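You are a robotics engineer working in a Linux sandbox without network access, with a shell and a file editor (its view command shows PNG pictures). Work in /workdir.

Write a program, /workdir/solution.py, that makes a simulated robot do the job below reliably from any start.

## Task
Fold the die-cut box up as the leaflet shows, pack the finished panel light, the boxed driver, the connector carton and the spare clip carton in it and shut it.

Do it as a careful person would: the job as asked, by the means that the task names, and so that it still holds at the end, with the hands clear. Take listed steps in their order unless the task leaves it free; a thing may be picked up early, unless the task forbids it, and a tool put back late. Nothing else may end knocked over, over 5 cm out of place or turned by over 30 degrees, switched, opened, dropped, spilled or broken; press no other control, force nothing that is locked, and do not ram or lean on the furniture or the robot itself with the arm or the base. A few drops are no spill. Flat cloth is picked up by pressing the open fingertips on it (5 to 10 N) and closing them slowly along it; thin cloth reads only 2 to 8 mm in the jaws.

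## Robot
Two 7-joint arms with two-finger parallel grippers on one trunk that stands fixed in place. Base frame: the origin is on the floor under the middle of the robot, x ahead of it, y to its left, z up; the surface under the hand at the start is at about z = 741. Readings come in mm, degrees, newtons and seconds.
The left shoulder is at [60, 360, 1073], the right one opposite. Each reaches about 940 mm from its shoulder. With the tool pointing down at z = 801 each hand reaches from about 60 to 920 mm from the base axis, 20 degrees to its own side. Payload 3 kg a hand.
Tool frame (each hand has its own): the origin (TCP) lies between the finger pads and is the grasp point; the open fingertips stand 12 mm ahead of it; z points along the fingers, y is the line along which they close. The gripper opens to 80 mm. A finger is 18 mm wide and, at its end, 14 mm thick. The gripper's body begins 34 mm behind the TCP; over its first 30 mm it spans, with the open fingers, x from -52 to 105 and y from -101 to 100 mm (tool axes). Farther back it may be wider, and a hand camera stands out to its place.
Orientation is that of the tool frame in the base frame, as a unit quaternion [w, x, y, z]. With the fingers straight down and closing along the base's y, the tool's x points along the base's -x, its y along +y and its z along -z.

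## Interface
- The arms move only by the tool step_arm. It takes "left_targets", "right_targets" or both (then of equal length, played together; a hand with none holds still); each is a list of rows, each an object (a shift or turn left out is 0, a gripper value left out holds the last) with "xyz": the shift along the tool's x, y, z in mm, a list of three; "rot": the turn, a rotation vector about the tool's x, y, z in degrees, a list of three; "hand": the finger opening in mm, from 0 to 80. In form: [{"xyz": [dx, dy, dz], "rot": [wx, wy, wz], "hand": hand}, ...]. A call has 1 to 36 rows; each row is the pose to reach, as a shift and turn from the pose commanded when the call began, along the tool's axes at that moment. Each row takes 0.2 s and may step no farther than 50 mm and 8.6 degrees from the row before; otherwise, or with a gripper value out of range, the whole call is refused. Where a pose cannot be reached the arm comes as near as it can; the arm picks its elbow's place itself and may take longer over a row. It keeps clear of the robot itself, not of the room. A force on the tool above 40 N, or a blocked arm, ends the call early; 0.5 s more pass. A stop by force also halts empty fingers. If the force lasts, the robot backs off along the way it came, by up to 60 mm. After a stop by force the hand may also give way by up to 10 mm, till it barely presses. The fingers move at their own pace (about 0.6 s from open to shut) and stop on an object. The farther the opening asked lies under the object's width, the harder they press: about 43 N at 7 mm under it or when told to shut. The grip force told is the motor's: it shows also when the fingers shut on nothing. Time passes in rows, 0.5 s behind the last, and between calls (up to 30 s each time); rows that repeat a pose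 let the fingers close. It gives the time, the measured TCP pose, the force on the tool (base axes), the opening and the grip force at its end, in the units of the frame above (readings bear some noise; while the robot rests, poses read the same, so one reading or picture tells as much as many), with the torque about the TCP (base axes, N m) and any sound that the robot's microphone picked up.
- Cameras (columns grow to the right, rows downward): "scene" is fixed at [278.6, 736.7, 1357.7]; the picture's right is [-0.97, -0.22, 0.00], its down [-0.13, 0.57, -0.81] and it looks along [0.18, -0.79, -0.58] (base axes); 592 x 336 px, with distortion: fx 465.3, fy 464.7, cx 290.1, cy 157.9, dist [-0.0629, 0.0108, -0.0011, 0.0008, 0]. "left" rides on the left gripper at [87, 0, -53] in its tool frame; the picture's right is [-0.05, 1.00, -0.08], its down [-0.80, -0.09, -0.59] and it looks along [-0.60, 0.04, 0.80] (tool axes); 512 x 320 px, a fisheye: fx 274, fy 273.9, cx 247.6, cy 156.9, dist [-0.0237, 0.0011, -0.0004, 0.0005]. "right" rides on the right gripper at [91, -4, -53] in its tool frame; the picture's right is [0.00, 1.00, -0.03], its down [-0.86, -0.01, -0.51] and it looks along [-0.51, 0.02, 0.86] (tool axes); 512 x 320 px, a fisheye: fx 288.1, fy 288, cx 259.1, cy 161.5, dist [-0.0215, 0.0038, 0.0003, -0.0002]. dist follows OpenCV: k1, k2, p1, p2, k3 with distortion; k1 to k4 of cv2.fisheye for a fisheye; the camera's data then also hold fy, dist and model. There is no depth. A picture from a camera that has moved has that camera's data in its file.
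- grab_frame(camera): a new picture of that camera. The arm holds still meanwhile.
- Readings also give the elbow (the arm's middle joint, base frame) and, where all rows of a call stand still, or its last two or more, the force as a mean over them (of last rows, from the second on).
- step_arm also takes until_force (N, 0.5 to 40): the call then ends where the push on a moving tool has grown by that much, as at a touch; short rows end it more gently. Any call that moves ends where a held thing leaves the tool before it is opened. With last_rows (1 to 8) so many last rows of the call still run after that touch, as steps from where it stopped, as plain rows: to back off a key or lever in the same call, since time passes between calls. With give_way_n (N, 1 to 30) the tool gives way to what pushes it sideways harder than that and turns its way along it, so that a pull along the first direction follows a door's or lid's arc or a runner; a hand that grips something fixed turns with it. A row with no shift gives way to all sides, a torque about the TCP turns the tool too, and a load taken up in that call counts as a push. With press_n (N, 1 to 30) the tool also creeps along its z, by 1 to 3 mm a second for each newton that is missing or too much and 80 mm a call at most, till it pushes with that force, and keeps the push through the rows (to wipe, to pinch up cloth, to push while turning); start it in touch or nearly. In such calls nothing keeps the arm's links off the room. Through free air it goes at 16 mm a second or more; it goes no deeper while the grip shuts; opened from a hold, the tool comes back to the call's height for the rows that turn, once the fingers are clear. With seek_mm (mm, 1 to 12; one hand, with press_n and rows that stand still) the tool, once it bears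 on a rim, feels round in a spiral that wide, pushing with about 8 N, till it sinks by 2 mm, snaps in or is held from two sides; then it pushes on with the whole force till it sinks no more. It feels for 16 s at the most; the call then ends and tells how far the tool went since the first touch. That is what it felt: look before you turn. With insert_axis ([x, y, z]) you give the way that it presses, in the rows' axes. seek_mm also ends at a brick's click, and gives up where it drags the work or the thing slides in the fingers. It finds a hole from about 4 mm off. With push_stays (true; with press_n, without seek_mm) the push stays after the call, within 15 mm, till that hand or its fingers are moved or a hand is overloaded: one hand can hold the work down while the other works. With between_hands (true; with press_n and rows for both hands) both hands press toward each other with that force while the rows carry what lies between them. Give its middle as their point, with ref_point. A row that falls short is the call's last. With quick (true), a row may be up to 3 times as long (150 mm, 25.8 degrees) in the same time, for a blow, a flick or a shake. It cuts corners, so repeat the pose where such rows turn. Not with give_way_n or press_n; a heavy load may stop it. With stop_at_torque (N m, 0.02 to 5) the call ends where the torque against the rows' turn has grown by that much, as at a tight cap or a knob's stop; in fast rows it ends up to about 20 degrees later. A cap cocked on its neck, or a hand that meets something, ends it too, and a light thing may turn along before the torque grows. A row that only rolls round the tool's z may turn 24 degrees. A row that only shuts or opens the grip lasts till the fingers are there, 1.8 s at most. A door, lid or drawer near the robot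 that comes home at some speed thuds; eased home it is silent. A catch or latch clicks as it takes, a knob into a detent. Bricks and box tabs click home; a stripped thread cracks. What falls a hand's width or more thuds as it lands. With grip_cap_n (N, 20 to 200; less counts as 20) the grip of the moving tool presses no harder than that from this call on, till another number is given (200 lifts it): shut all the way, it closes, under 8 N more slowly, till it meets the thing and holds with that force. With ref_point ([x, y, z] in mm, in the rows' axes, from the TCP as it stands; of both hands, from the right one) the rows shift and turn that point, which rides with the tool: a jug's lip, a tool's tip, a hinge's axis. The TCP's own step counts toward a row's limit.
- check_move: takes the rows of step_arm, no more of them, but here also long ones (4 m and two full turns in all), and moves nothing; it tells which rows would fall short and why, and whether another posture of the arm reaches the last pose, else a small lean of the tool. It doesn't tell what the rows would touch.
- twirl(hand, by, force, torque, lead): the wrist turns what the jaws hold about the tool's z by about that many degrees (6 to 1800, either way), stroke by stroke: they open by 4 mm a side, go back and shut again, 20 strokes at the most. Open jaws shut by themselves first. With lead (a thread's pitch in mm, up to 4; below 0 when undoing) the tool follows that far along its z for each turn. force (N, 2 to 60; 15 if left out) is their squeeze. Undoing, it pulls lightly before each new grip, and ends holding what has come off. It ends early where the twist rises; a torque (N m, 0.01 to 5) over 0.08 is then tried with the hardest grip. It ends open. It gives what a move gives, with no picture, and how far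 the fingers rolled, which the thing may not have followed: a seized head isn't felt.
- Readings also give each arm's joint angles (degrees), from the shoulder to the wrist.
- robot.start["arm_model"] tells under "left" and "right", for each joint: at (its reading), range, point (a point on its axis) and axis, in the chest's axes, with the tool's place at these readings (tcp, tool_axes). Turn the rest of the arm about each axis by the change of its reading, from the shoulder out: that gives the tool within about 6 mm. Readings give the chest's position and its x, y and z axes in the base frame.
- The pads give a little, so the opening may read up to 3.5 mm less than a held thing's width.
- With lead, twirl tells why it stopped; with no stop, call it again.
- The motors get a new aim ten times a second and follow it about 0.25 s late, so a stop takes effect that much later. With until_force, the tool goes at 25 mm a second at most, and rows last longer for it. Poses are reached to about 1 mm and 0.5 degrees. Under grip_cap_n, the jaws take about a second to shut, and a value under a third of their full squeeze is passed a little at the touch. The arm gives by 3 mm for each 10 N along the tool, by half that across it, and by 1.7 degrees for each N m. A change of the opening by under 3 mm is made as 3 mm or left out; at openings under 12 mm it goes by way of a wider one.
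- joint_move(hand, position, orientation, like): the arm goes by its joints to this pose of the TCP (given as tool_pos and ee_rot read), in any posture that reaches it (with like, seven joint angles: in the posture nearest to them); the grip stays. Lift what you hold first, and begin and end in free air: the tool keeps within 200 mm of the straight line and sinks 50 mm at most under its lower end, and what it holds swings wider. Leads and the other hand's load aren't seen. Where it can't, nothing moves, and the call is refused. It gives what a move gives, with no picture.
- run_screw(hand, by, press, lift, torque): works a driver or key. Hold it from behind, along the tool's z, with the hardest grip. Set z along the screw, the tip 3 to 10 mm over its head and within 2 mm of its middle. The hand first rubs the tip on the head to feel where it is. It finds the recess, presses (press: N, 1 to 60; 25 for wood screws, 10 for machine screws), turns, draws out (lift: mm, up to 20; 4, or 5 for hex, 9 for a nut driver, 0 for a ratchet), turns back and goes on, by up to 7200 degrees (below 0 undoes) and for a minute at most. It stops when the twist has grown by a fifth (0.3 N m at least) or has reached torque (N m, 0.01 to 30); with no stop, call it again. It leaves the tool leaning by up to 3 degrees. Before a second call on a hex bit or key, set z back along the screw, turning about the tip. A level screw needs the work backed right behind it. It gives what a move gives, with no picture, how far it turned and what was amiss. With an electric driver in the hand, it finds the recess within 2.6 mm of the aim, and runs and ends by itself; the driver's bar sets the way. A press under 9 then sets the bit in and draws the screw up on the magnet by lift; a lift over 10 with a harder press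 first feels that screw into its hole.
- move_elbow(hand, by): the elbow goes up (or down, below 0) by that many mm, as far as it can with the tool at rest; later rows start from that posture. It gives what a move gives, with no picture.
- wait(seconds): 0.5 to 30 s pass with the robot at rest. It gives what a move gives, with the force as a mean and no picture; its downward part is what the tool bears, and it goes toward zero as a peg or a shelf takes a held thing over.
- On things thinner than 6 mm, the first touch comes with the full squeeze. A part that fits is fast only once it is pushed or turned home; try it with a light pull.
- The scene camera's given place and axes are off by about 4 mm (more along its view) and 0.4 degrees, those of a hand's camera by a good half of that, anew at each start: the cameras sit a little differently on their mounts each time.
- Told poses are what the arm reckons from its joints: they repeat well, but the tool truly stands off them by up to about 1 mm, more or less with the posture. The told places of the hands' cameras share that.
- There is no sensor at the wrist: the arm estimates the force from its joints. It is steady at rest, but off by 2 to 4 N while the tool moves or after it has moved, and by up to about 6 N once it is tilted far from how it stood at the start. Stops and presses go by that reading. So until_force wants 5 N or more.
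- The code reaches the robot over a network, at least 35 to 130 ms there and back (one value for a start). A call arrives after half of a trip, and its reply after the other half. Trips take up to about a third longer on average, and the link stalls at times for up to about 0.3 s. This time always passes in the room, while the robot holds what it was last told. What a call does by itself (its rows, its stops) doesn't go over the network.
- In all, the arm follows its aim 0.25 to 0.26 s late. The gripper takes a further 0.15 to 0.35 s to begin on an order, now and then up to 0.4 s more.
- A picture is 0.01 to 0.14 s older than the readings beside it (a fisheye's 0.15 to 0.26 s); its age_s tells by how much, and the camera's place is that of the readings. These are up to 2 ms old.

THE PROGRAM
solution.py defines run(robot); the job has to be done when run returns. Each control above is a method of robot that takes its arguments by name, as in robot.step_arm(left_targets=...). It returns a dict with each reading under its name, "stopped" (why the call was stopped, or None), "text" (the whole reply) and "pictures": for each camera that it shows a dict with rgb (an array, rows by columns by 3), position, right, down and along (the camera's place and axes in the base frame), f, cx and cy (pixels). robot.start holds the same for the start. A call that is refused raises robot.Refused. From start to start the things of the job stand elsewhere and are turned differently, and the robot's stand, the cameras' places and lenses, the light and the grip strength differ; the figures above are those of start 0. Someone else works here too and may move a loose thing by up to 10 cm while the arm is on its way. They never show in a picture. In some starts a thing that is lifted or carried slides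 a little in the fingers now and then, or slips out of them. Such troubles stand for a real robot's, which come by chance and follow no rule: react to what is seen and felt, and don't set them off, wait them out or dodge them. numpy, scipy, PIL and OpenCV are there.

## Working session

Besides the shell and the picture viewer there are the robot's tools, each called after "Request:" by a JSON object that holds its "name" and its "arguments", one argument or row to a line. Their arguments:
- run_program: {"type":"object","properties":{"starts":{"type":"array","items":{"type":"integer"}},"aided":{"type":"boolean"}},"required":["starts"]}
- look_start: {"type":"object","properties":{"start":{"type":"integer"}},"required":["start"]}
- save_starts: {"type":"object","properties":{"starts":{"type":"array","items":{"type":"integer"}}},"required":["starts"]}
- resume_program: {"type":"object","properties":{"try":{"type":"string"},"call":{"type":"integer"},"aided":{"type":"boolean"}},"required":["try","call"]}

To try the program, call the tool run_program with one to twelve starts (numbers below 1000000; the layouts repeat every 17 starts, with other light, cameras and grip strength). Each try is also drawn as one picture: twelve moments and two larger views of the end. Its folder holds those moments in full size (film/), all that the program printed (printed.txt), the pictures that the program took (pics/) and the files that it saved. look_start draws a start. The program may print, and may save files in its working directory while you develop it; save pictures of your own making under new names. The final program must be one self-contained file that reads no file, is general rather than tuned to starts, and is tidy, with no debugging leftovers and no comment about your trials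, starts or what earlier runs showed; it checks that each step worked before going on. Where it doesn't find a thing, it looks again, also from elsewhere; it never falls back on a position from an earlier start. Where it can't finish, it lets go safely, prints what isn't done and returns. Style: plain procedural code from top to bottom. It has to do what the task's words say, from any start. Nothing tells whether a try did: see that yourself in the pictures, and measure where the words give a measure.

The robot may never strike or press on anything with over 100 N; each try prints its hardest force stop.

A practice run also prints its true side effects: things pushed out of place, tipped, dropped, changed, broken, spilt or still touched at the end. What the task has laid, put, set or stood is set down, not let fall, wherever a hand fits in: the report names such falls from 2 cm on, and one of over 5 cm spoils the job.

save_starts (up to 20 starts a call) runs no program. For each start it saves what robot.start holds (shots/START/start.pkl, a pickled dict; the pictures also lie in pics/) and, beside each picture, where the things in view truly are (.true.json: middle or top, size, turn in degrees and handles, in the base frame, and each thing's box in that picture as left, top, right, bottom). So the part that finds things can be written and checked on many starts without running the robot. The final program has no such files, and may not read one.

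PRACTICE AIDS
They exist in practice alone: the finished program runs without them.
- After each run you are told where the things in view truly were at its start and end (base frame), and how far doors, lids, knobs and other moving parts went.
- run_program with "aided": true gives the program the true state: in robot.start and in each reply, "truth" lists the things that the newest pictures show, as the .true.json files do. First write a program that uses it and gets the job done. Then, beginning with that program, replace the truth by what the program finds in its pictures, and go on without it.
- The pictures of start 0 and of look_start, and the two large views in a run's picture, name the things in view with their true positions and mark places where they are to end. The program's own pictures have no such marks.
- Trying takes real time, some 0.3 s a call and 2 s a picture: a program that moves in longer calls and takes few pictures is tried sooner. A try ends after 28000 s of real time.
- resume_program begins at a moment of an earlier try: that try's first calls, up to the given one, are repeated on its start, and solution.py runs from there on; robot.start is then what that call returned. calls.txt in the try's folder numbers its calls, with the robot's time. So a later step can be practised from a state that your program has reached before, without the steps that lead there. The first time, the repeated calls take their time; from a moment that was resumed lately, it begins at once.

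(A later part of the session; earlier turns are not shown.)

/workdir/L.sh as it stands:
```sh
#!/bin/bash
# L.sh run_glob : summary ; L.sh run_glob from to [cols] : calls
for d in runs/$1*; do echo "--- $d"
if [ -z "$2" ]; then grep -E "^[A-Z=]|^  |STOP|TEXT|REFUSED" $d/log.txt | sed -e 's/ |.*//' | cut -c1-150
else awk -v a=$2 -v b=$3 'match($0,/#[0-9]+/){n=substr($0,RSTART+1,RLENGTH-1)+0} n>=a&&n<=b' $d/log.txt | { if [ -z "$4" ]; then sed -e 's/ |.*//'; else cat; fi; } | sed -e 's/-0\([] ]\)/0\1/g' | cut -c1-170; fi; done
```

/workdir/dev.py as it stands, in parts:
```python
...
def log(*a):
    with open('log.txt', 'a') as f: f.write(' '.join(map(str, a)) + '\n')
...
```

Request:
{"name": "run_program", "arguments": {
  "starts": [0,1,2,3,4,5,6,7],
  "aided": true
}}

```text
start 0: the program ran to its end; ended at 391 s after 207 calls; force stops 1, the hardest at 42 N; side effects: pz box is still touched; picture: runs/073_start0/film.png
truly, at the start (base frame, mm): die-cut box middle [552.0, 45.0, 743.0], turned 166.0 degrees; finished panel light middle [522.0, 340.0, 830.0], turned -4.0 degrees; die-cut box inside top [551.0, 43.0, 744.0], turned 166.0 degrees; boxed driver middle [542.0, -375.0, 752.0], turned 158.0 degrees; connector carton middle [326.0, -329.0, 751.0], turned 51.0 degrees; spare clip carton middle [408.0, -363.0, 751.0], turned -94.0 degrees; spring clip middle [594.0, 330.0, 829.0], turned to -0.0 degrees (shut 0.0, open 140.0); die-cut box front wall middle [581.0, 166.0, 743.0], turned to -0.0 degrees (shut 90.0, open 0.0); die-cut box wall top middle [588.0, 195.0, 743.0], turned to -0.0 degrees (shut 90.0, open 0.0); die-cut box lid flap middle [468.0, -303.0, 743.0], turned to 0.0 degrees (shut 90.0, open 0.0); die-cut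 box left front ear middle [723.0, 131.0, 743.0], turned to 0.0 degrees (shut 90.0, open 0.0); die-cut box inner wall middle [595.0, 223.0, 743.0], turned to -0.0 degrees (shut 90.0, open 0.0); die-cut box lid middle [495.0, -192.0, 743.0], turned to 0.0 degrees (shut 90.0, open 0.0); die-cut box left side middle [694.0, 11.0, 743.0], turned to 0.0 degrees (shut 90.0, open 0.0); die-cut box right lid wing middle [362.0, -163.0, 743.0], turned to 0.0 degrees (shut 90.0, open 0.0); spring clip middle [449.0, 339.0, 829.0], turned to -0.0 degrees (shut 0.0, open 140.0)
truly, at the end (base frame, mm): die-cut box middle [452.0, -2.0, 743.0], turned 168.0 degrees; finished panel light middle [522.0, 340.0, 830.0], turned -4.0 degrees; die-cut box inside top [452.0, -4.0, 744.0], turned 168.0 degrees; boxed driver middle [607.0, -439.0, 752.0], turned 158.0 degrees; spare clip carton middle [495.0, -497.0, 751.0], turned -94.0 degrees; die-cut box left side middle [590.0, -31.0, 760.0], turned to 39.5 degrees (shut 90.0, open 0.0); die-cut box right side middle [332.0, 23.0, 769.0], turned to 82.6 degrees (shut 90.0, open 0.0); die-cut box left back ear middle [564.0, -152.0, 760.0], turned to 0.1 degrees (shut 90.0, open 0.0); die-cut box front wall middle [478.0, 119.0, 743.0], turned to 0.0 degrees (shut 90.0, open 0.0); die-cut box right front ear middle [355.0, 144.0, 769.0], turned to -5.6 degrees (shut 90.0, open 0.0); die-cut box wall top middle [484.0, 148.0, 743.0], turned to -0.0 degrees (shut 90.0, open 0.0); die-cut box left front ear middle [615.0, 90.0, 760.0], turned to 0.0 degrees (shut 90.0, open 0.0); die-cut box back wall middle [427.0, -124.0, 743.0], turned to 0.0 degrees (shut 90.0, open 0.0); die-cut box inner wall middle [490.0, 177.0, 743.0], turned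 to -0.0 degrees (shut 90.0, open 0.0); die-cut box right back ear middle [304.0, -97.0, 769.0], turned to -5.6 degrees (shut 90.0, open 0.0); box leaflet middle [813.0, -107.0, 874.0], turned -98.0 degrees
truly, parts that move: spring clip turns from 0 (shut) to 140 (open) degrees: -0 at the start, -0 to -0 on the way, -0 at the end; die-cut box front wall turns from 90 (shut) to 0 (open) degrees: -0 at the start, -0 to -0 on the way, 0 at the end; die-cut box wall top turns from 90 (shut) to 0 (open) degrees: -0 at the start, -0 to -0 on the way, -0 at the end; die-cut box lid flap turns from 90 (shut) to 0 (open) degrees: 0 at the start, 0 to 0 on the way, 0 at the end; die-cut box left front ear turns from 90 (shut) to 0 (open) degrees: 0 at the start, 0 to 0 on the way, 0 at the end; die-cut box inner wall turns from 90 (shut) to 0 (open) degrees: -0 at the start, -0 to -0 on the way, -0 at the end; die-cut box lid turns from 90 (shut) to 0 (open) degrees: 0 at the start, 0 to 0 on the way, -0 at the end; die-cut box left side turns from 90 (shut) to 0 (open) degrees: 0 at the start, 0 to 66.6 on the way, 39.5 at the end

start 1: the program ran to its end; ended at 398 s after 207 calls; force stops 2, the hardest at 42 N; side effects: pz box is still touched; picture: runs/073_start1/film.png
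truly, at the start (base frame, mm): die-cut box middle [594.0, -31.0, 733.0], turned 175.0 degrees; finished panel light middle [540.0, 247.0, 820.0], turned -3.0 degrees; die-cut box inside top [593.0, -32.0, 735.0], turned 175.0 degrees; boxed driver middle [390.0, -475.0, 743.0], turned -179.0 degrees; connector carton middle [487.0, -505.0, 742.0], turned 40.0 degrees; spare clip carton middle [768.0, -539.0, 742.0], turned 174.0 degrees; spring clip middle [467.0, 245.0, 820.0], turned to -0.0 degrees (shut 0.0, open 140.0); die-cut box right front ear middle [460.0, 106.0, 733.0], turned to 0.0 degrees (shut 90.0, open 0.0); spring clip middle [612.0, 237.0, 820.0], turned to -0.0 degrees (shut 0.0, open 140.0); die-cut box right side middle [448.0, -17.0, 733.0], turned to 0.0 degrees (shut 90.0, open 0.0); die-cut box front wall middle [605.0, 93.0, 733.0], turned to -0.0 degrees (shut 90.0, open 0.0); die-cut box wall top middle [608.0, 123.0, 733.0], turned to -0.0 degrees (shut 90.0, open 0.0); die-cut box inner wall middle [610.0, 152.0, 733.0], turned to -0.0 degrees (shut 90.0, open 0.0); die-cut box right back ear middle [437.0, -140.0, 733.0], turned to 0.0 degrees (shut 90.0, open 0.0); die-cut box lid flap middle [561.0, -387.0, 733.0], turned to 0.0 degrees (shut 90.0, open 0.0); die-cut box back wall middle [582.0, -154.0, 733.0], turned to -0.0 degrees (shut 90.0, open 0.0)
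truly, at the end (base frame, mm): die-cut box middle [464.0, -105.0, 733.0], turned 168.0 degrees; finished panel light middle [540.0, 247.0, 820.0], turned -3.0 degrees; die-cut box inside top [463.0, -107.0, 735.0], turned 168.0 degrees; boxed driver middle [372.0, -575.0, 743.0], turned -179.0 degrees; spare clip carton middle [768.0, -539.0, 742.0], turned 174.0 degrees; die-cut box left side middle [601.0, -134.0, 751.0], turned to 40.2 degrees (shut 90.0, open 0.0); die-cut box right side middle [343.0, -80.0, 760.0], turned to 82.5 degrees (shut 90.0, open 0.0); die-cut box left back ear middle [576.0, -255.0, 750.0], turned to 0.0 degrees (shut 90.0, open 0.0); die-cut box front wall middle [489.0, 16.0, 733.0], turned to 0.1 degrees (shut 90.0, open 0.0); die-cut box right front ear middle [366.0, 41.0, 759.0], turned to -5.5 degrees (shut 90.0, open 0.0); die-cut box wall top middle [495.0, 46.0, 733.0], turned to -0.0 degrees (shut 90.0, open 0.0); die-cut box left front ear middle [626.0, -13.0, 750.0], turned to 0.0 degrees (shut 90.0, open 0.0); die-cut box back wall middle [439.0, -227.0, 733.0], turned to 0.0 degrees (shut 90.0, open 0.0); die-cut box inner wall middle [501.0, 74.0, 733.0], turned to -0.0 degrees (shut 90.0, open 0.0); die-cut box right back ear middle [316.0, -201.0, 759.0], turned to -5.4 degrees (shut 90.0, open 0.0); die-cut box left lid wing middle [547.0, -375.0, 733.0], turned to 0.0 degrees (shut 90.0, open 0.0)
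truly, parts that move: spring clip turns from 0 (shut) to 140 (open) degrees: -0 at the start, -0 to -0 on the way, -0 at the end; die-cut box right front ear turns from 90 (shut) to 0 (open) degrees: 0 at the start, -20.1 to 0 on the way, -5.5 at the end; spring clip turns from 0 (shut) to 140 (open) degrees: -0 at the start, -0 to -0 on the way, -0 at the end; die-cut box right side turns from 90 (shut) to 0 (open) degrees: 0 at the start, 0 to 144.1 on the way, 82.5 at the end; die-cut box front wall turns from 90 (shut) to 0 (open) degrees: -0 at the start, -0 to 0.1 on the way, 0.1 at the end; die-cut box wall top turns from 90 (shut) to 0 (open) degrees: -0 at the start, -0 to -0 on the way, -0 at the end; die-cut box inner wall turns from 90 (shut) to 0 (open) degrees: -0 at the start, -0 to -0 on the way, -0 at the end; die-cut box right back ear turns from 90 (shut) to 0 (open) degrees: 0 at the start, -20.1 to 0 on the way, -5.4 at the end

start 2: the program ran to its end; ended at 227 s after 116 calls; force stops 0; side effects: pz box is still touched; picture: runs/073_start2/film.png
truly, at the start (base frame, mm): die-cut box middle [450.0, 150.0, 750.0], turned -177.0 degrees; finished panel light middle [509.0, 491.0, 837.0], turned -4.0 degrees; die-cut box inside top [450.0, 148.0, 751.0], turned -177.0 degrees; boxed driver middle [590.0, -259.0, 759.0], turned 52.0 degrees; connector carton middle [410.0, -312.0, 758.0], turned -133.0 degrees; spare clip carton middle [742.0, -240.0, 758.0], turned 125.0 degrees; die-cut box front wall middle [444.0, 274.0, 750.0], turned to -0.0 degrees (shut 90.0, open 0.0); die-cut box left side middle [596.0, 157.0, 750.0], turned to 0.0 degrees (shut 90.0, open 0.0); die-cut box left front ear middle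 [590.0, 280.0, 750.0], turned to 0.0 degrees (shut 90.0, open 0.0); die-cut box wall top middle [443.0, 304.0, 750.0], turned to -0.0 degrees (shut 90.0, open 0.0); die-cut box inner wall middle [442.0, 333.0, 750.0], turned to -0.0 degrees (shut 90.0, open 0.0); die-cut box lid flap middle [467.0, -208.0, 750.0], turned to 0.0 degrees (shut 90.0, open 0.0); die-cut box back wall middle [456.0, 26.0, 750.0], turned to -0.0 degrees (shut 90.0, open 0.0); die-cut box left back ear middle [602.0, 33.0, 750.0], turned to 0.0 degrees (shut 90.0, open 0.0); spring clip middle [581.0, 481.0, 837.0], turned to -0.0 degrees (shut 0.0, open 140.0); die-cut box left lid wing middle [598.0, -90.0, 750.0], turned to 0.0 degrees (shut 90.0, open 0.0)
truly, at the end (base frame, mm): die-cut box middle [431.0, 31.0, 750.0], turned 172.0 degrees; finished panel light middle [509.0, 491.0, 837.0], turned -4.0 degrees; die-cut box inside top [431.0, 29.0, 751.0], turned 172.0 degrees; boxed driver middle [653.0, -316.0, 759.0], turned 52.0 degrees; connector carton middle [557.0, -416.0, 758.0], turned -133.0 degrees; spare clip carton middle [742.0, -240.0, 758.0], turned 125.0 degrees; die-cut box left side middle [576.0, 9.0, 750.0], turned to 0.0 degrees (shut 90.0, open 0.0); die-cut box back wall middle [414.0, -92.0, 750.0], turned to 0.0 degrees (shut 90.0, open 0.0); die-cut box right side middle [293.0, 51.0, 767.0], turned to 40.7 degrees (shut 90.0, open 0.0); die-cut box left back ear middle [558.0, -113.0, 750.0], turned to 0.0 degrees (shut 90.0, open 0.0); die-cut box front wall middle [449.0, 153.0, 750.0], turned to 0.0 degrees (shut 90.0, open 0.0); die-cut box right front ear middle [311.0, 173.0, 767.0], turned to 0.1 degrees (shut 90.0, open 0.0); die-cut box left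 front ear middle [594.0, 132.0, 750.0], turned to 0.0 degrees (shut 90.0, open 0.0); die-cut box right back ear middle [275.0, -72.0, 767.0], turned to 0.0 degrees (shut 90.0, open 0.0); die-cut box wall top middle [454.0, 183.0, 750.0], turned to -0.0 degrees (shut 90.0, open 0.0); die-cut box inner wall middle [458.0, 212.0, 750.0], turned to -0.0 degrees (shut 90.0, open 0.0)
truly, parts that move: die-cut box front wall turns from 90 (shut) to 0 (open) degrees: -0 at the start, -0 to -0 on the way, 0 at the end; die-cut box left side turns from 90 (shut) to 0 (open) degrees: 0 at the start, 0 to 0 on the way, 0 at the end; die-cut box left front ear turns from 90 (shut) to 0 (open) degrees: 0 at the start, 0 to 0 on the way, 0 at the end; die-cut box wall top turns from 90 (shut) to 0 (open) degrees: -0 at the start, -0 to -0 on the way, -0 at the end; die-cut box inner wall turns from 90 (shut) to 0 (open) degrees: -0 at the start, -0 to -0 on the way, -0 at the end; die-cut box lid flap turns from 90 (shut) to 0 (open) degrees: 0 at the start, 0 to 0 on the way, 0 at the end; die-cut box back wall turns from 90 (shut) to 0 (open) degrees: -0 at the start, -0 to -0 on the way, 0 at the end; die-cut box left back ear turns from 90 (shut) to 0 (open) degrees: 0 at the start, 0 to 0 on the way, 0 at the end

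start 3: the program ran to its end; ended at 810 s after 413 calls; force stops 0; side effects: pz box left dust is still touched; pz box right side is still touched; picture: runs/073_start3/film.png
truly, at the start (base frame, mm): die-cut box middle [662.0, 85.0, 740.0], turned 171.0 degrees; finished panel light middle [669.0, 366.0, 827.0], turned 3.0 degrees; die-cut box inside top [661.0, 83.0, 742.0], turned 171.0 degrees; boxed driver middle [934.0, -261.0, 750.0], turned 78.0 degrees; connector carton middle [757.0, -503.0, 749.0], turned -8.0 degrees; spare clip carton middle [749.0, -401.0, 749.0], turned 81.0 degrees; spring clip middle [596.0, 357.0, 827.0], turned to -0.0 degrees (shut 0.0, open 140.0); die-cut box right side middle [517.0, 107.0, 740.0], turned to 0.0 degrees (shut 90.0, open 0.0); die-cut box right front ear middle [536.0, 229.0, 740.0], turned to 0.0 degrees (shut 90.0, open 0.0); die-cut box front wall middle [681.0, 208.0, 740.0], turned to -0.0 degrees (shut 90.0, open 0.0); die-cut box wall top middle [685.0, 237.0, 740.0], turned to -0.0 degrees (shut 90.0, open 0.0); die-cut box inner wall middle [690.0, 266.0, 740.0], turned to -0.0 degrees (shut 90.0, open 0.0); spring clip middle [741.0, 364.0, 827.0], turned to -0.0 degrees (shut 0.0, open 140.0); die-cut box right lid wing middle [490.0, -138.0, 740.0], turned to 0.0 degrees (shut 90.0, open 0.0); die-cut box lid flap middle [607.0, -269.0, 740.0], turned to 0.0 degrees (shut 90.0, open 0.0); die-cut box right back ear middle [498.0, -15.0, 740.0], turned to 0.0 degrees (shut 90.0, open 0.0)
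truly, at the end (base frame, mm): die-cut box middle [645.0, 91.0, 743.0], turned 171.0 degrees; finished panel light middle [669.0, 366.0, 827.0], turned 3.0 degrees; die-cut box inside top [645.0, 89.0, 744.0], turned 171.0 degrees; boxed driver middle [934.0, -261.0, 750.0], turned 78.0 degrees; connector carton middle [757.0, -503.0, 749.0], turned -8.0 degrees; spare clip carton middle [749.0, -401.0, 749.0], turned 81.0 degrees; die-cut box left lid wing middle [729.0, -90.0, 878.0], turned to 88.7 degrees (shut 90.0, open 0.0); die-cut box right side middle [527.0, 110.0, 767.0], turned to 91.2 degrees (shut 90.0, open 0.0); die-cut box right front ear middle [571.0, 198.0, 767.0], turned to 89.6 degrees (shut 90.0, open 0.0); die-cut box lid middle [613.0, -87.0, 862.0], turned to 9.3 degrees (shut 90.0, open 0.0); die-cut box right back ear middle [541.0, 13.0, 767.0], turned to 92.0 degrees (shut 90.0, open 0.0); die-cut box inner wall middle [659.0, 180.0, 770.0], turned to 91.3 degrees (shut 90.0, open 0.0); die-cut box wall top middle [659.0, 184.0, 796.0], turned to 87.9 degrees (shut 90.0, open 0.0); die-cut box front wall middle [660.0, 187.0, 769.0], turned to 89.5 degrees (shut 90.0, open 0.0); die-cut box lid flap middle [602.0, -146.0, 960.0], turned to 0.0 degrees (shut 90.0, open 0.0); die-cut box left back ear middle [718.0, -18.0, 772.0], turned to 88.4 degrees (shut 90.0, open 0.0)
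truly, parts that move: spring clip turns from 0 (shut) to 140 (open) degrees: -0 at the start, -0 to -0 on the way, -0 at the end; die-cut box right side turns from 90 (shut) to 0 (open) degrees: 0 at the start, 0 to 145 on the way, 91.2 at the end; die-cut box right front ear turns from 90 (shut) to 0 (open) degrees: 0 at the start, -22.3 to 172 on the way, 89.6 at the end; die-cut box front wall turns from 90 (shut) to 0 (open) degrees: -0 at the start, -0 to 90.6 on the way, 89.5 at the end; die-cut box wall top turns from 90 (shut) to 0 (open) degrees: -0 at the start, -0 to 97.2 on the way, 87.9 at the end; die-cut box inner wall turns from 90 (shut) to 0 (open) degrees: -0 at the start, -9.1 to 109.8 on the way, 91.3 at the end; spring clip turns from 0 (shut) to 140 (open) degrees: -0 at the start, -0 to -0 on the way, -0 at the end; die-cut box right lid wing turns from 90 (shut) to 0 (open) degrees: 0 at the start, -0.2 to 166.4 on the way, 89.6 at the end

start 4: the program ran to its end; ended at 734 s after 371 calls; force stops 0; side effects: none; picture: runs/073_start4/film.png
truly, at the start (base frame, mm): die-cut box middle [590.0, -99.0, 750.0], turned 151.0 degrees; finished panel light middle [666.0, 219.0, 836.0], turned -6.0 degrees; die-cut box inside top [590.0, -101.0, 751.0], turned 151.0 degrees; boxed driver middle [640.0, -439.0, 759.0], turned -131.0 degrees; connector carton middle [473.0, -512.0, 758.0], turned -135.0 degrees; spare clip carton middle [716.0, -553.0, 758.0], turned 139.0 degrees; die-cut box front wall middle [651.0, 9.0, 750.0], turned to -0.0 degrees (shut 90.0, open 0.0); die-cut box wall top middle [666.0, 35.0, 750.0], turned to -0.0 degrees (shut 90.0, open 0.0); spring clip middle [593.0, 221.0, 836.0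], turned to -0.0 degrees (shut 0.0, open 140.0); die-cut box lid middle [472.0, -312.0, 750.0], turned to 0.0 degrees (shut 90.0, open 0.0); die-cut box inner wall middle [680.0, 61.0, 750.0], turned to -0.0 degrees (shut 90.0, open 0.0); die-cut box lid flap middle [416.0, -412.0, 750.0], turned to 0.0 degrees (shut 90.0, open 0.0); spring clip middle [737.0, 206.0, 836.0], turned to -0.0 degrees (shut 0.0, open 140.0); die-cut box left lid wing middle [589.0, -381.0, 750.0], turned to 0.0 degrees (shut 90.0, open 0.0); die-cut box right front ear middle [523.0, 80.0, 750.0], turned to 0.0 degrees (shut 90.0, open 0.0); die-cut box right side middle [463.0, -28.0, 750.0], turned to 0.0 degrees (shut 90.0, open 0.0)
truly, at the end (base frame, mm): die-cut box middle [567.0, 52.0, 750.0], turned 171.0 degrees; finished panel light middle [666.0, 219.0, 836.0], turned -6.0 degrees; die-cut box inside top [567.0, 50.0, 751.0], turned 171.0 degrees; boxed driver middle [767.0, -449.0, 759.0], turned -131.0 degrees; connector carton middle [450.0, -602.0, 758.0], turned -135.0 degrees; spare clip carton middle [716.0, -553.0, 758.0], turned 139.0 degrees; spring clip middle [593.0, 221.0, 836.0], turned to -0.0 degrees (shut 0.0, open 140.0); spring clip middle [737.0, 206.0, 836.0], turned to -0.0 degrees (shut 0.0, open 140.0); die-cut box wall top middle [581.0, 146.0, 803.0], turned to 82.4 degrees (shut 90.0, open 0.0); die-cut box lid middle [530.0, -188.0, 750.0], turned to 0.0 degrees (shut 90.0, open 0.0); die-cut box front wall middle [582.0, 149.0, 776.0], turned to 89.5 degrees (shut 90.0, open 0.0); die-cut box inner wall middle [581.0, 142.0, 777.0], turned to 96.7 degrees (shut 90.0, open 0.0); die-cut box left back ear middle [643.0, -53.0, 777.0], turned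 to 92.5 degrees (shut 90.0, open 0.0); die-cut box left lid wing middle [664.0, -212.0, 750.0], turned to 0.1 degrees (shut 90.0, open 0.0); die-cut box back wall middle [548.0, -71.0, 750.0], turned to -0.0 degrees (shut 90.0, open 0.0); die-cut box lid flap middle [513.0, -302.0, 750.0], turned to 0.0 degrees (shut 90.0, open 0.0)
truly, parts that move: die-cut box front wall turns from 90 (shut) to 0 (open) degrees: -0 at the start, -0 to 91.2 on the way, 89.5 at the end; die-cut box wall top turns from 90 (shut) to 0 (open) degrees: -0 at the start, -0 to 97.8 on the way, 82.4 at the end; spring clip turns from 0 (shut) to 140 (open) degrees: -0 at the start, -0 to -0 on the way, -0 at the end; die-cut box lid turns from 90 (shut) to 0 (open) degrees: 0 at the start, 0 to 0.1 on the way, 0 at the end; die-cut box inner wall turns from 90 (shut) to 0 (open) degrees: -0 at the start, -8.4 to 109.7 on the way, 96.7 at the end; die-cut box lid flap turns from 90 (shut) to 0 (open) degrees: 0 at the start, 0 to 0 on the way, 0 at the end; spring clip turns from 0 (shut) to 140 (open) degrees: -0 at the start, -0 to -0 on the way, -0 at the end; die-cut box left lid wing turns from 90 (shut) to 0 (open) degrees: 0 at the start, 0 to 0.1 on the way, 0.1 at the end

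start 5: the program ran to its end; ended at 1445 s after 749 calls; force stops 4, the hardest at 47 N; side effects: none; picture: runs/073_start5/film.png
truly, at the start (base frame, mm): die-cut box middle [608.0, -6.0, 744.0], turned 159.0 degrees; finished panel light middle [645.0, 289.0, 831.0], turned -7.0 degrees; die-cut box inside top [607.0, -8.0, 746.0], turned 159.0 degrees; boxed driver middle [607.0, -486.0, 754.0], turned 68.0 degrees; connector carton middle [671.0, -496.0, 753.0], turned -8.0 degrees; spare clip carton middle [459.0, -470.0, 753.0], turned 168.0 degrees; die-cut box lid flap middle [477.0, -339.0, 744.0], turned to 0.0 degrees (shut 90.0, open 0.0); die-cut box right side middle [472.0, 47.0, 744.0], turned to 0.0 degrees (shut 90.0, open 0.0); die-cut box lid middle [519.0, -232.0, 744.0], turned to 0.0 degrees (shut 90.0, open 0.0); die-cut box right front ear middle [517.0, 162.0, 744.0], turned to 0.0 degrees (shut 90.0, open 0.0); die-cut box left lid wing middle [644.0, -285.0, 744.0], turned to 0.0 degrees (shut 90.0, open 0.0); die-cut box right back ear middle [427.0, -68.0, 744.0], turned to 0.0 degrees (shut 90.0, open 0.0); spring clip middle [572.0, 291.0, 831.0], turned to -0.0 degrees (shut 0.0, open 140.0); die-cut box right lid wing middle [391.0, -186.0, 744.0], turned to 0.0 degrees (shut 90.0, open 0.0); die-cut box front wall middle [653.0, 110.0, 744.0], turned to -0.0 degrees (shut 90.0, open 0.0); die-cut box wall top middle [664.0, 138.0, 744.0], turned to -0.0 degrees (shut 90.0, open 0.0)
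truly, at the end (base frame, mm): connector carton middle [451.0, 68.0, 756.0], turned -8.0 degrees; die-cut box wall top middle [544.0, 81.0, 798.0], turned to 80.1 degrees (shut 90.0, open 0.0); die-cut box lid flap middle [543.0, 72.0, 797.0], turned to 91.3 degrees (shut 90.0, open 0.0); die-cut box front wall middle [545.0, 84.0, 771.0], turned to 89.6 degrees (shut 90.0, open 0.0); die-cut box back wall middle [517.0, -111.0, 771.0], turned to 87.1 degrees (shut 90.0, open 0.0); die-cut box lid middle [530.0, -21.0, 808.0], turned to 85.9 degrees (shut 90.0, open 0.0); die-cut box left lid wing middle [645.0, -31.0, 788.0], turned to 89.1 degrees (shut 90.0, open 0.0); die-cut box left side middle [649.0, -29.0, 771.0], turned to 89.5 degrees (shut 90.0, open 0.0); die-cut box right lid wing middle [416.0, 2.0, 788.0], turned to 88.1 degrees (shut 90.0, open 0.0); die-cut box right side middle [413.0, 4.0, 771.0], turned to 90.1 degrees (shut 90.0, open 0.0); box leaflet middle [943.0, -35.0, 875.0], turned -106.0 degrees
truly, parts that move: die-cut box lid flap turns from 90 (shut) to 0 (open) degrees: 0 at the start, -1.3 to 167.4 on the way, 91.3 at the end; die-cut box right side turns from 90 (shut) to 0 (open) degrees: 0 at the start, 0 to 144.3 on the way, 90.1 at the end; die-cut box lid turns from 90 (shut) to 0 (open) degrees: 0 at the start, -2.9 to 91.7 on the way, 85.9 at the end; die-cut box right front ear turns from 90 (shut) to 0 (open) degrees: 0 at the start, -20.6 to 168.3 on the way, 89.6 at the end; die-cut box left lid wing turns from 90 (shut) to 0 (open) degrees: 0 at the start, 0 to 167 on the way, 89.1 at the end; die-cut box right back ear turns from 90 (shut) to 0 (open) degrees: 0 at the start, -20.6 to 168.6 on the way, 89.5 at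 the end; spring clip turns from 0 (shut) to 140 (open) degrees: -0 at the start, -0 to -0 on the way, -0 at the end; die-cut box right lid wing turns from 90 (shut) to 0 (open) degrees: 0 at the start, -9.5 to 163.9 on the way, 88.1 at the end

start 6: the program ran to its end; ended at 332 s after 180 calls; force stops 1, the hardest at 40 N; side effects: pz box is still touched; picture: runs/073_start6/film.png
truly, at the start (base frame, mm): die-cut box middle [651.0, 77.0, 739.0], turned 142.0 degrees; finished panel light middle [642.0, 366.0, 826.0], turned 2.0 degrees; die-cut box inside top [650.0, 76.0, 741.0], turned 142.0 degrees; boxed driver middle [883.0, -453.0, 749.0], turned -113.0 degrees; connector carton middle [514.0, -429.0, 748.0], turned 28.0 degrees; spare clip carton middle [698.0, -463.0, 748.0], turned 30.0 degrees; die-cut box right side middle [536.0, 167.0, 739.0], turned to 0.0 degrees (shut 90.0, open 0.0); spring clip middle [570.0, 358.0, 826.0], turned to -0.0 degrees (shut 0.0, open 140.0); die-cut box right back ear middle [460.0, 69.0, 739.0], turned to 0.0 degrees (shut 90.0, open 0.0); die-cut box right front ear middle [612.0, 264.0, 739.0], turned to 0.0 degrees (shut 90.0, open 0.0); die-cut box back wall middle [575.0, -21.0, 739.0], turned to -0.0 degrees (shut 90.0, open 0.0); spring clip middle [715.0, 362.0, 826.0], turned to -0.0 degrees (shut 0.0, open 140.0); die-cut box front wall middle [728.0, 175.0, 739.0], turned to -0.0 degrees (shut 90.0, open 0.0); die-cut box right lid wing middle [392.0, -34.0, 739.0], turned to 0.0 degrees (shut 90.0, open 0.0); die-cut box wall top middle [746.0, 199.0, 739.0], turned to -0.0 degrees (shut 90.0, open 0.0); die-cut box inner wall middle [764.0, 222.0, 739.0], turned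 to -0.0 degrees (shut 90.0, open 0.0)
truly, at the end (base frame, mm): die-cut box middle [580.0, 16.0, 739.0], turned 167.0 degrees; finished panel light middle [642.0, 366.0, 826.0], turned 2.0 degrees; die-cut box inside top [579.0, 15.0, 741.0], turned 167.0 degrees; boxed driver middle [883.0, -453.0, 749.0], turned -113.0 degrees; spare clip carton middle [698.0, -463.0, 748.0], turned 30.0 degrees; die-cut box left side middle [716.0, -16.0, 757.0], turned to 41.4 degrees (shut 90.0, open 0.0); die-cut box right side middle [460.0, 45.0, 766.0], turned to 82.9 degrees (shut 90.0, open 0.0); die-cut box left back ear middle [687.0, -136.0, 757.0], turned to 0.0 degrees (shut 90.0, open 0.0); die-cut box front wall middle [608.0, 137.0, 739.0], turned to 0.0 degrees (shut 90.0, open 0.0); die-cut box right front ear middle [485.0, 165.0, 765.0], turned to -6.4 degrees (shut 90.0, open 0.0); die-cut box wall top middle [615.0, 166.0, 739.0], turned to -0.0 degrees (shut 90.0, open 0.0); die-cut box left front ear middle [744.0, 105.0, 757.0], turned to 0.0 degrees (shut 90.0, open 0.0); die-cut box back wall middle [551.0, -105.0, 739.0], turned to 0.0 degrees (shut 90.0, open 0.0); die-cut box inner wall middle [622.0, 195.0, 739.0], turned to -0.0 degrees (shut 90.0, open 0.0); die-cut box right back ear middle [429.0, -75.0, 765.0], turned to -6.4 degrees (shut 90.0, open 0.0); die-cut box left lid wing middle [656.0, -255.0, 739.0], turned to 0.1 degrees (shut 90.0, open 0.0)
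truly, parts that move: die-cut box right side turns from 90 (shut) to 0 (open) degrees: 0 at the start, 0 to 144.8 on the way, 82.9 at the end; spring clip turns from 0 (shut) to 140 (open) degrees: -0 at the start, -0 to -0 on the way, -0 at the end; die-cut box right back ear turns from 90 (shut) to 0 (open) degrees: 0 at the start, -21.6 to 0 on the way, -6.4 at the end; die-cut box right front ear turns from 90 (shut) to 0 (open) degrees: 0 at the start, -21.6 to 0 on the way, -6.4 at the end; die-cut box back wall turns from 90 (shut) to 0 (open) degrees: -0 at the start, -0 to -0 on the way, 0 at the end; spring clip turns from 0 (shut) to 140 (open) degrees: -0 at the start, -0 to -0 on the way, -0 at the end; die-cut box front wall turns from 90 (shut) to 0 (open) degrees: -0 at the start, -0 to -0 on the way, 0 at the end; die-cut box right lid wing turns from 90 (shut) to 0 (open) degrees: 0 at the start, 0 to 0 on the way, 0 at the end

start 7: the program ran to its end; ended at 365 s after 194 calls; force stops 1, the hardest at 40 N; side effects: pz box is still touched; picture: runs/073_start7/film.png
truly, at the start (base frame, mm): die-cut box middle [545.0, 85.0, 738.0], turned -161.0 degrees; finished panel light middle [536.0, 384.0, 825.0], turned 6.0 degrees; die-cut box inside top [545.0, 84.0, 740.0], turned -161.0 degrees; boxed driver middle [865.0, -284.0, 748.0], turned -160.0 degrees; connector carton middle [652.0, -403.0, 747.0], turned -48.0 degrees; spare clip carton middle [490.0, -290.0, 747.0], turned 127.0 degrees; spring clip middle [464.0, 370.0, 825.0], turned to -0.0 degrees (shut 0.0, open 140.0); die-cut box front wall middle [503.0, 202.0, 738.0], turned to -0.0 degrees (shut 90.0, open 0.0); die-cut box wall top middle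 [493.0, 231.0, 738.0], turned to -0.0 degrees (shut 90.0, open 0.0); die-cut box inner wall middle [483.0, 258.0, 738.0], turned to -0.0 degrees (shut 90.0, open 0.0); spring clip middle [609.0, 385.0, 825.0], turned to -0.0 degrees (shut 0.0, open 140.0); die-cut box right lid wing middle [499.0, -193.0, 738.0], turned to 0.0 degrees (shut 90.0, open 0.0); die-cut box right front ear middle [366.0, 153.0, 738.0], turned to -0.0 degrees (shut 90.0, open 0.0); die-cut box left front ear middle [641.0, 250.0, 738.0], turned to 0.0 degrees (shut 90.0, open 0.0); die-cut box right side middle [407.0, 37.0, 738.0], turned to 0.0 degrees (shut 90.0, open 0.0); die-cut box left side middle [682.0, 134.0, 738.0], turned to 0.0 degrees (shut 90.0, open 0.0)
truly, at the end (base frame, mm): die-cut box middle [498.0, 17.0, 738.0], turned 171.0 degrees; finished panel light middle [536.0, 384.0, 825.0], turned 6.0 degrees; die-cut box inside top [498.0, 15.0, 740.0], turned 171.0 degrees; boxed driver middle [865.0, -284.0, 748.0], turned -160.0 degrees; connector carton middle [652.0, -403.0, 747.0], turned -48.0 degrees; spare clip carton middle [490.0, -473.0, 747.0], turned 125.0 degrees; die-cut box left side middle [636.0, -4.0, 756.0], turned to 41.1 degrees (shut 90.0, open 0.0); die-cut box right side middle [376.0, 36.0, 765.0], turned to 82.4 degrees (shut 90.0, open 0.0); die-cut box left back ear middle [617.0, -126.0, 756.0], turned to 0.0 degrees (shut 90.0, open 0.0); die-cut box front wall middle [517.0, 140.0, 738.0], turned to 0.0 degrees (shut 90.0, open 0.0); die-cut box wall top middle [521.0, 170.0, 738.0], turned to -0.0 degrees (shut 90.0, open 0.0); die-cut box left front ear middle [654.0, 118.0, 756.0], turned to 0.0 degrees (shut 90.0, open 0.0); die-cut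 box back wall middle [479.0, -106.0, 738.0], turned to 0.0 degrees (shut 90.0, open 0.0); die-cut box inner wall middle [525.0, 198.0, 738.0], turned to -0.0 degrees (shut 90.0, open 0.0); die-cut box right back ear middle [355.0, -86.0, 764.0], turned to -5.2 degrees (shut 90.0, open 0.0); die-cut box left lid wing middle [595.0, -247.0, 738.0], turned to 0.0 degrees (shut 90.0, open 0.0)
truly, parts that move: spring clip turns from 0 (shut) to 140 (open) degrees: -0 at the start, -0 to -0 on the way, -0 at the end; die-cut box front wall turns from 90 (shut) to 0 (open) degrees: -0 at the start, -0 to -0 on the way, 0 at the end; die-cut box wall top turns from 90 (shut) to 0 (open) degrees: -0 at the start, -0 to -0 on the way, -0 at the end; die-cut box inner wall turns from 90 (shut) to 0 (open) degrees: -0 at the start, -0 to -0 on the way, -0 at the end; spring clip turns from 0 (shut) to 140 (open) degrees: -0 at the start, -0 to -0 on the way, -0 at the end; die-cut box right lid wing turns from 90 (shut) to 0 (open) degrees: 0 at the start, 0 to 0.1 on the way, 0.1 at the end; die-cut box right front ear turns from 90 (shut) to 0 (open) degrees: -0 at the start, -19.6 to -0 on the way, -5.2 at the end; die-cut box left front ear turns from 90 (shut) to 0 (open) degrees: 0 at the start, 0 to 0 on the way, 0 at the end
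```

```bash
cd /workdir && cat > S.sh <<'E'
#!/bin/bash
# S.sh run : one short block per start
for d in $(ls -d runs/$1* | sort -V); do echo "--- $d $(grep '^==' $d/log.txt | tail -1)"; grep -E "^FAIL|^DONE|STOP|REFUSED|TEXT" $d/log.txt | grep -v "held thing left\|heard: click" | sed -e 's/ |.*//' -e 's/the force on the tool passed its limit at//' -e 's/(the read.*//' | cut -c1-170 | tail -${2:-6}; done
E
chmod +x S.sh; ./S.sh 073
```

```text
--- runs/073_start0 == #174 stand_up side 1 53.3 6.3 78 t=328 real=355
 #31 REFUSED joint_move it found no way there; nothing moved
 #204 overfold r [179.5 -23.6 19.0] e[0 -1 3] F[-1 -2 -1] w31.9/0.2 o[1 1 5] STOP in row 4 (right hand):  42 N 
FAIL Stuck('the right hand met something') travel:148 < overfold:971 < stand_up:992 < fold_sides:1009 < rest:1583
--- runs/073_start1 == #159 stand_up side 1 53.3 6.3 78 t=305 real=337
 #171 lift_edge r [143.4 -11.0 15.0] e[5 -1 1] F[1 1 -1] w60.1/0.1 o[-4 -4 6] STOP in row 2 (left hand):  40 N 
 #204 overfold r [179.8 -22.9 19.9] e[1 0 3] F[-1 0 -0] w36.1/0.1 o[-1 -0 4] STOP in row 4 (right hand):  42 N 
FAIL Stuck('the right hand met something') travel:148 < overfold:971 < stand_up:992 < fold_sides:1009 < rest:1583
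--- runs/073_start2 == #98 stand_up side -1 53.3 6.3 78 t=182 real=192
 #113 TEXT left OOR: row 10 (row 10: joint 6, 7 at its end (1 is at the shoulder); short by 8.0 mm and 7.0 degrees)
FAIL Stuck('a hand cannot reach') move:137 < go:142 < travel:147 < overlook:927 < stand_up:996 < fold_sides:1009 < rest:1583
--- runs/073_start3 == #405 raise_back t=796 real=1058
 #410 TEXT right OOR: row 23 (row 23: the arm is stretched; short by 10.0 mm and 3.0 degrees)
FAIL Stuck('a hand cannot reach') move:137 < go:142 < raise_back:1194 < crease_lid:1255 < rest:1583
--- runs/073_start4 == #354 shift_tray 50.607437408870055 t=706 real=906
FAIL Stuck('the box is not where or how it should be') look:639 < shift_tray:1173 < crease_lid:1250 < rest:1583
--- runs/073_start5 == #719 hook_under 185.2 t=1388 real=1895
 #171 lift_edge r [141.4 -12.6 26.6] e[26 -3 -27] F[-0 0 1] w59.7/0.1 o[1 -2 5] STOP in row 8 (left hand):  40 N 
 #197 lift_edge r [137.6 -12.2 15.6] e[7 -2 1] F[-1 1 2] w60.6/0.3 o[-2 1 5] STOP in row 2 (left hand):  40 N 
 #213 lift_edge r [139.0 -12.9 16.6] e[8 -3 2] F[1 -1 1] w70.5/0.0 o[-1 1 5] STOP in row 2 (left hand):  40 N 
 #498 lift_edge r [88.4 -266.3 45.0] e[-39 -1 -11] F[1 2 2] w38.1/0.0 o[-0 -2 1] STOP in row 3 (left hand):  47 N 
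FAIL Stuck('the lid is not down') shut_lid:1464 < rest:1583
--- runs/073_start6 == #148 stand_up side 1 53.3 6.3 78 t=270 real=304
 #177 overfold r [179.5 -23.9 17.4] e[0 -1 1] F[-1 -2 -2] w9.6/0.0 o[-1 1 4] STOP in row 4 (right hand):  40 N 
FAIL Stuck('the right hand met something') travel:148 < overfold:971 < stand_up:992 < fold_sides:1009 < rest:1583
--- runs/073_start7 == #161 stand_up side 1 53.3 6.3 78 t=302 real=333
 #191 overfold r [179.7 -21.8 19.9] e[1 1 4] F[-1 -2 0] w25.9/0.1 o[-0 -1 3] STOP in row 4 (right hand):  40 N 
FAIL Stuck('the right hand met something') travel:148 < overfold:971 < stand_up:992 < fold_sides:1009 < rest:1583
```

```bash
cd /workdir
./L.sh 073_start5 700 750 | grep -v "^  "; ./L.sh 073_start5 | grep -E "^LOOK|^==|FIND" | cut -c1-100 | sed -n 12,200p | grep -v "fold_ear\|FIND" | cut -c1-92
```

```text
--- runs/073_start5
 #700 ease_lid_ r [0.6 -306.0 154.8] e[1 -1 0] F[0 1 1] w39.9/0.0 o[0 1 0] 
 #701 ease_lid_ r [-110.2 -289.6 213.6] e[0 0 -1] F[0 0 -1] w79.8/0.1 o[1 1 0] 
LOOK #705 lr 0.73 [531 -17 743 -8.2] err[0.7 0.0 -0.4 -0.0] fro=90 led=80 inn=99 bac=7(7) lid=-2 fla=86 fw=89 ffe=90 nw=88 nbe=88 
 #706 hover r [-0.5 -329.3 129.8] e[0 0 0] F[0 1 0] w39.9/0.0 o[1 0 1] 
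 #707 set_elbow r [-0.5 -329.4 129.0] e[0 0 -1] F[0 1 0] w39.9/0.0 o[1 0 1] 
 #708 hover r [0.0 -329.0 61.2] e[0 0 0] F[-2 0 1] w39.9/0.0 o[1 0 1] 
 #709 pinch_fla r [-0.0 -328.8 61.1] e[0 0 0] F[0 3 1] w3.0/27.2 o[2 0 1] 
 #710 ease_lid_ r [-0.9 -133.3 256.0] e[-1 0 0] F[2 0 0] w3.0/27.5 o[1 1 1] 
 #711 ease_lid_ r [0.1 -304.6 154.5] e[0 0 0] F[-1 2 0] w39.9/0.0 o[1 0 0] 
 #712 ease_lid_ r [-110.5 -288.8 214.5] e[0 1 -1] F[0 1 2] w79.8/0.0 o[0 1 -1] 
LOOK #716 lr 0.73 [531 -17 743 -8.3] err[0.6 -0.2 -0.4 0.2] fro=90 led=80 inn=99 bac=10(9) fla=85 fw=89 ffe=90 nw=88 nbe=88 
 #717 hover l [-120.1 69.7 99.8] e[0 0 0] F[0 2 0] w28.2/0.0 o[1 1 2] 
 #718 hover l [-120.7 70.3 43.0] e[-1 0 0] F[0 0 1] w28.2/0.0 o[1 3 0] 
 #719 pinch_sid l [-120.4 70.7 42.9] e[0 0 0] F[0 0 1] w3.0/27.3 o[1 3 0] 
== #719 hook_under 185.2 t=1388 real=1895
 #720 hook_unde r [0.0 -342.3 172.2] e[0 -1 0] F[-3 0 1] w75.9/0.2 o[0 0 0] 
 #721 set_elbow r [0.1 -342.6 171.6] e[0 0 -1] F[-2 0 2] w75.9/0.1 o[1 -1 0] 
 #722 hook_unde r [0.6 -337.7 76.8] e[1 1 0] F[-2 0 0] w75.9/0.0 o[0 0 0] 
 #723 hook_unde r [-0.4 -299.8 48.8] e[0 -1 0] F[-2 -3 1] w76.2/0.5 o[0 2 1] 
 #724 shut_lid r [-0.4 -46.1 244.4] e[0 1 0] F[-1 1 1] w75.9/0.5 o[1 1 1] 
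 #725 shut_lid r [0.1 -40.7 207.0] e[0 0 0] F[0 -3 2] w61.2/0.4 o[1 1 1] 
 #726 let_side_ l [-120.5 70.1 42.9] e[0 0 0] F[1 0 0] w27.9/0.1 o[0 -3 2] 
 #727 let_side_ l [-120.6 70.5 105.4] e[0 0 0] F[1 1 -1] w27.9/0.1 o[1 -3 3] 
 #728 stand_asi l [-120.2 134.6 124.6] e[0 0 -1] F[0 0 1] w27.9/0.1 o[0 -2 2] 
 #729 stand_asi l [-120.2 155.4 205.6] e[0 0 1] F[0 0 0] w27.9/0.1 o[0 -2 2] 
 #730 stand_asi l [30.7 320.4 233.9] e[1 0 -1] F[0 0 0] w79.8/0.0 o[0 -2 3] 
 #731 tuck_lid r [0.2 2.5 180.6] e[0 0 0] F[-1 -2 4] w58.5/0.7 o[1 1 0] 
 #732 tuck_lid r [-0.2 42.8 133.9] e[0 1 0] F[0 0 3] w55.5/0.6 o[1 0 0] 
 #733 tuck_lid r [-0.0 56.6 100.6] e[0 0 0] F[1 1 2] w55.8/0.7 o[1 1 0] 
 #734 tuck_lid r [-0.3 60.3 84.0] e[0 0 0] F[-1 2 2] w55.8/0.6 o[1 1 0] 
 #735 shut_lid r [-0.2 77.3 87.5] e[0 0 0] F[1 -1 5] w75.9/0.9 o[1 0 0] 
 #736 shut_lid r [-0.0 77.5 73.1] e[0 0 1] F[-1 0 3] w75.6/0.1 o[1 0 0] 
 #737 shut_lid r [0.2 78.3 71.5] e[0 0 -1] F[-4 -3 12] w75.9/1.0 o[1 0 0] 
 #738 shut_lid r [0.2 78.1 124.8] e[0 0 -5] F[1 1 0] w75.6/0.1 o[1 0 0] 
 #739 stand_asi r [-0.9 -135.2 145.1] e[-1 0 0] F[-2 2 0] w75.6/0.1 o[1 1 0] 
 #740 stand_asi r [0.5 -154.6 205.1] e[0 0 0] F[-2 0 2] w75.6/0.0 o[1 1 0] 
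 #741 stand_asi r [30.6 -229.5 234.5] e[1 1 -1] F[-1 3 -1] w79.8/0.2 o[1 0 1] 
 #742 stand_asi l [30.1 229.3 235.4] e[0 -1 0] F[2 0 0] w79.8/0.0 o[-1 2 0] 
LOOK #746 lr 0.89 [531 -13 743 -7.9] err[0.6 -0.0 -0.4 0.2] fro=90 led=80 inn=99 bac=87 lid=86(83) fla=91 fs=90 fw=89 ffe=90 fbe=89 nfe=90 nbe=90 
FAIL Stuck('the lid is not down') shut_lid:1464 < rest:1583
LOOK #749 end [531 -13 743 -7.9] err[0.5 0.0 -0.4 0.2] fro=90 led=80 inn=99 bac=87 lid=86 fla=91 fs=90 fw=89 ffe=90 fbe=89 ns=90 nw=88 nfe=90 nbe=90 
LOOK #58 blank [610 -7 742 -21.5] err[2.8 -0.2 -0.9 -0.2]  
LOOK #79 blank [545 -54 743 -13.2] err[2.9 -0.0 -0.4 -0.1]  
LOOK #100 blank [534 -58 743 -10.7] err[1.0 -0.1 -0.4 0.1]  
== #100 check_cameras t=182 real=192
LOOK #118 cal [534 -57 743 -10.7]   
== #118 fold_sides t=214 real=217
== #118 stand_up side -1 53.3 6.3 78 t=214 real=217
LOOK #135 l 0.99 [534 -55 743 -11.4] err[-0.7 0.4 -0.4 -0.2] ns=43(44) 
LOOK #147 l 0.91 [535 -55 743 -11.5] err[-0.1 0.5 -0.4 -0.4] ns=83(83) nfe=-6 nbe=-6 
LOOK #159 lr 0.89 [534 -55 743 -11.2] err[0.5 -0.0 -0.4 0.1]  
== #159 stand_up side 1 53.3 6.3 78 t=297 real=324
LOOK #175 r 1.00 [534 -58 743 -12.2] err[0.4 -0.8 -0.4 0.1] fs=0(3) ns=83 nfe=-6 nbe=-6 
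LOOK #190 r 1.00 [535 -61 743 -12.7] err[1.1 -0.8 -0.4 0.2] fs=4(8) ns=82 nfe=-6 nbe=-6 
LOOK #201 r 1.00 [531 -61 743 -13.3] err[0.7 -0.8 -0.4 0.3] fs=5(9) ns=82 nfe=-6 nbe=-6 
LOOK #217 r 1.00 [529 -63 743 -13.9] err[1.0 -0.4 -0.4 0.4] fs=6(10) ns=82 nfe=-6 nbe=-6 
LOOK #234 r 1.00 [527 -66 743 -14.8] err[1.0 -0.8 -0.4 0.3] fs=40(42) ns=82 nfe=-6 nbe=-6 
LOOK #246 r 0.84 [526 -66 743 -15.0] err[-0.5 -0.7 -0.4 0.1] fs=83(83) ffe=-6 fbe=-6 ns=82 n
LOOK #258 lr 0.82 [526 -65 743 -15.4] err[-0.3 0.5 -0.4 -0.3] ffe=-6 fbe=-6 
LOOK #276 l 0.93 [526 -65 743 -15.0] err[0.3 0.4 -0.4 -0.1] fs=83(84) ffe=92(93) fbe=-6 nbe=
LOOK #289 l 0.94 [529 -65 743 -15.3] err[0.4 0.7 -0.4 0.1] fbe=-6 ns=83(84) nfe=91(93) nbe=-
LOOK #299 lr 0.88 [529 -65 743 -15.2] err[0.7 0.5 -0.4 0.2] ffe=92 fbe=-6 
LOOK #317 r 0.70 [527 -66 743 -14.8] err[-0.9 -0.0 -0.4 1.0] fs=84(83) ffe=92 fbe=90(91) ns=
LOOK #330 r 0.74 [530 -64 743 -14.6] err[0.4 2.2 -0.4 0.6] fs=84 ffe=91 ns=83(82) nfe=91 nbe
LOOK #341 lr 0.84 [529 -65 743 -15.3] err[-0.5 0.7 -0.4 -0.0] ffe=91 fbe=90 
== #341 fold_front t=656 real=828
LOOK #359 l 0.76 [530 -64 743 -15.2] err[-0.5 0.4 -0.4 -0.1] fro=-0(1) led=33(33) inn=4 fs=8
LOOK #370 l 0.77 [531 -64 743 -15.1] err[0.0 0.0 -0.4 -0.0] fro=43 led=33(32) fs=84 ffe=92 f
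== #370 roll_front t=713 real=913
== #382 lock_front t=739 real=956
LOOK #402 lr 0.70 [533 -65 743 -15.1] err[1.1 -0.1 -0.4 -0.1] fro=90 led=80 inn=99 ffe=90 fb
== #402 crease_lid t=771 real=1005
== #402 shift_tray 90 t=771 real=1005
LOOK #416 lr 0.62 [546 89 743 -8.6] err[1.9 -0.3 -0.4 0.6] fro=90 led=80 inn=99 ffe=90 fbe=9
== #417 stand_up wing -1 42.5 8.5 88 t=795 real=1029
LOOK #438 l 0.92 [544 89 743 -9.4] err[0.5 -1.0 -0.4 -0.3] fs=89 fbe=90 ns=90 nw=-1(-9) nfe=
LOOK #448 l 0.93 [551 90 743 -10.3] err[0.5 -1.1 -0.4 -0.2] fs=89 fbe=90 ns=90 nw=36(35) nfe
LOOK #456 l 0.91 [550 90 743 -9.9] err[-0.1 -0.8 -0.4 0.2] fs=89 fbe=90 ns=90 nw=88(90) nfe=
LOOK #468 lr 0.77 [550 91 743 -10.3] err[1.9 -0.4 -0.4 0.0] fro=90 led=80 inn=99 fs=89 ffe=9
== #468 stand_up wing 1 42.5 8.5 88 t=892 real=1153
LOOK #486 r 0.80 [548 88 743 -10.2] err[-1.9 -1.1 -0.4 0.6] inn=99 fs=89 fw=24(23) fbe=90 ns
LOOK #502 r 0.79 [533 101 743 -14.2] err[-1.8 0.1 -0.4 0.7] inn=99 fs=89 fw=44(40) fbe=90 ns
LOOK #515 r 0.79 [534 98 743 -14.2] err[-2.3 -0.4 -0.4 0.4] inn=99 fs=89 fw=90(92) fbe=90 ns
LOOK #527 lr 0.73 [538 98 743 -14.5] err[1.8 -0.3 -0.4 0.2] fro=90 led=80 inn=99 fs=89 fw=90
== #530 raise_back t=1007 real=1287
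LOOK #540 r 0.77 [540 99 743 -14.8] err[1.6 0.4 -0.4 -0.0] fro=90 led=80 inn=99 bac=14(14) n
== #540 fold_flap t=1028 real=1339
== #540 hook_under 229.5 t=1028 real=1339
LOOK #568 lr 0.57 [539 100 743 -14.0] err[1.4 1.5 -0.4 0.6] fro=90 led=80 inn=99 lid=-3 fla=
== #568 pack_lamp t=1087 real=1456
== #568 shift_tray -15.112046867218396 t=1087 real=1456
LOOK #582 lr 0.66 [533 -15 743 -8.6] err[1.5 -0.5 -0.4 0.3] fro=90 led=80 inn=99 lid=-3 fla=
== #586 take_lamp t=1117 real=1487
== #597 lay_lamp t=1136 real=1531
LOOK #614 l 0.88 [536 -17 743 -9.2] err[1.7 -0.2 -0.4 0.2] fro=90 led=80 inn=99 bac=3 lid=-3
LOOK #624 l 0.85 [535 -17 743 -9.0] err[1.6 -0.4 -0.4 0.1] fro=90 led=80 inn=99 bac=3 lid=-3
== #630 pack_cartons t=1205 real=1696
LOOK #634 lr 0.61 [534 -16 743 -8.3] err[0.7 -0.1 -0.4 0.8] fro=90 led=80 inn=99 bac=3 lid=-
== #634 pack_carton boxed driver 0 -24 t=1207 real=1699
== #653 pack_carton connector carton 1 38 t=1251 real=1740
== #671 pack_carton spare clip carton 1 15 t=1296 real=1782
LOOK #694 lr 0.60 [535 -16 743 -8.4] err[1.3 0.3 -0.4 0.8] fro=90 led=80 inn=99 bac=3 lid=-3
== #694 shut_lid t=1341 real=1827
LOOK #705 lr 0.73 [531 -17 743 -8.2] err[0.7 0.0 -0.4 -0.0] fro=90 led=80 inn=99 bac=7(7) li
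LOOK #716 lr 0.73 [531 -17 743 -8.3] err[0.6 -0.2 -0.4 0.2] fro=90 led=80 inn=99 bac=10(9) f
== #719 hook_under 185.2 t=1388 real=1895
LOOK #746 lr 0.89 [531 -13 743 -7.9] err[0.6 -0.0 -0.4 0.2] fro=90 led=80 inn=99 bac=87 lid=
LOOK #749 end [531 -13 743 -7.9] err[0.5 0.0 -0.4 0.2] fro=90 led=80 inn=99 bac=87 lid=86 fl
```

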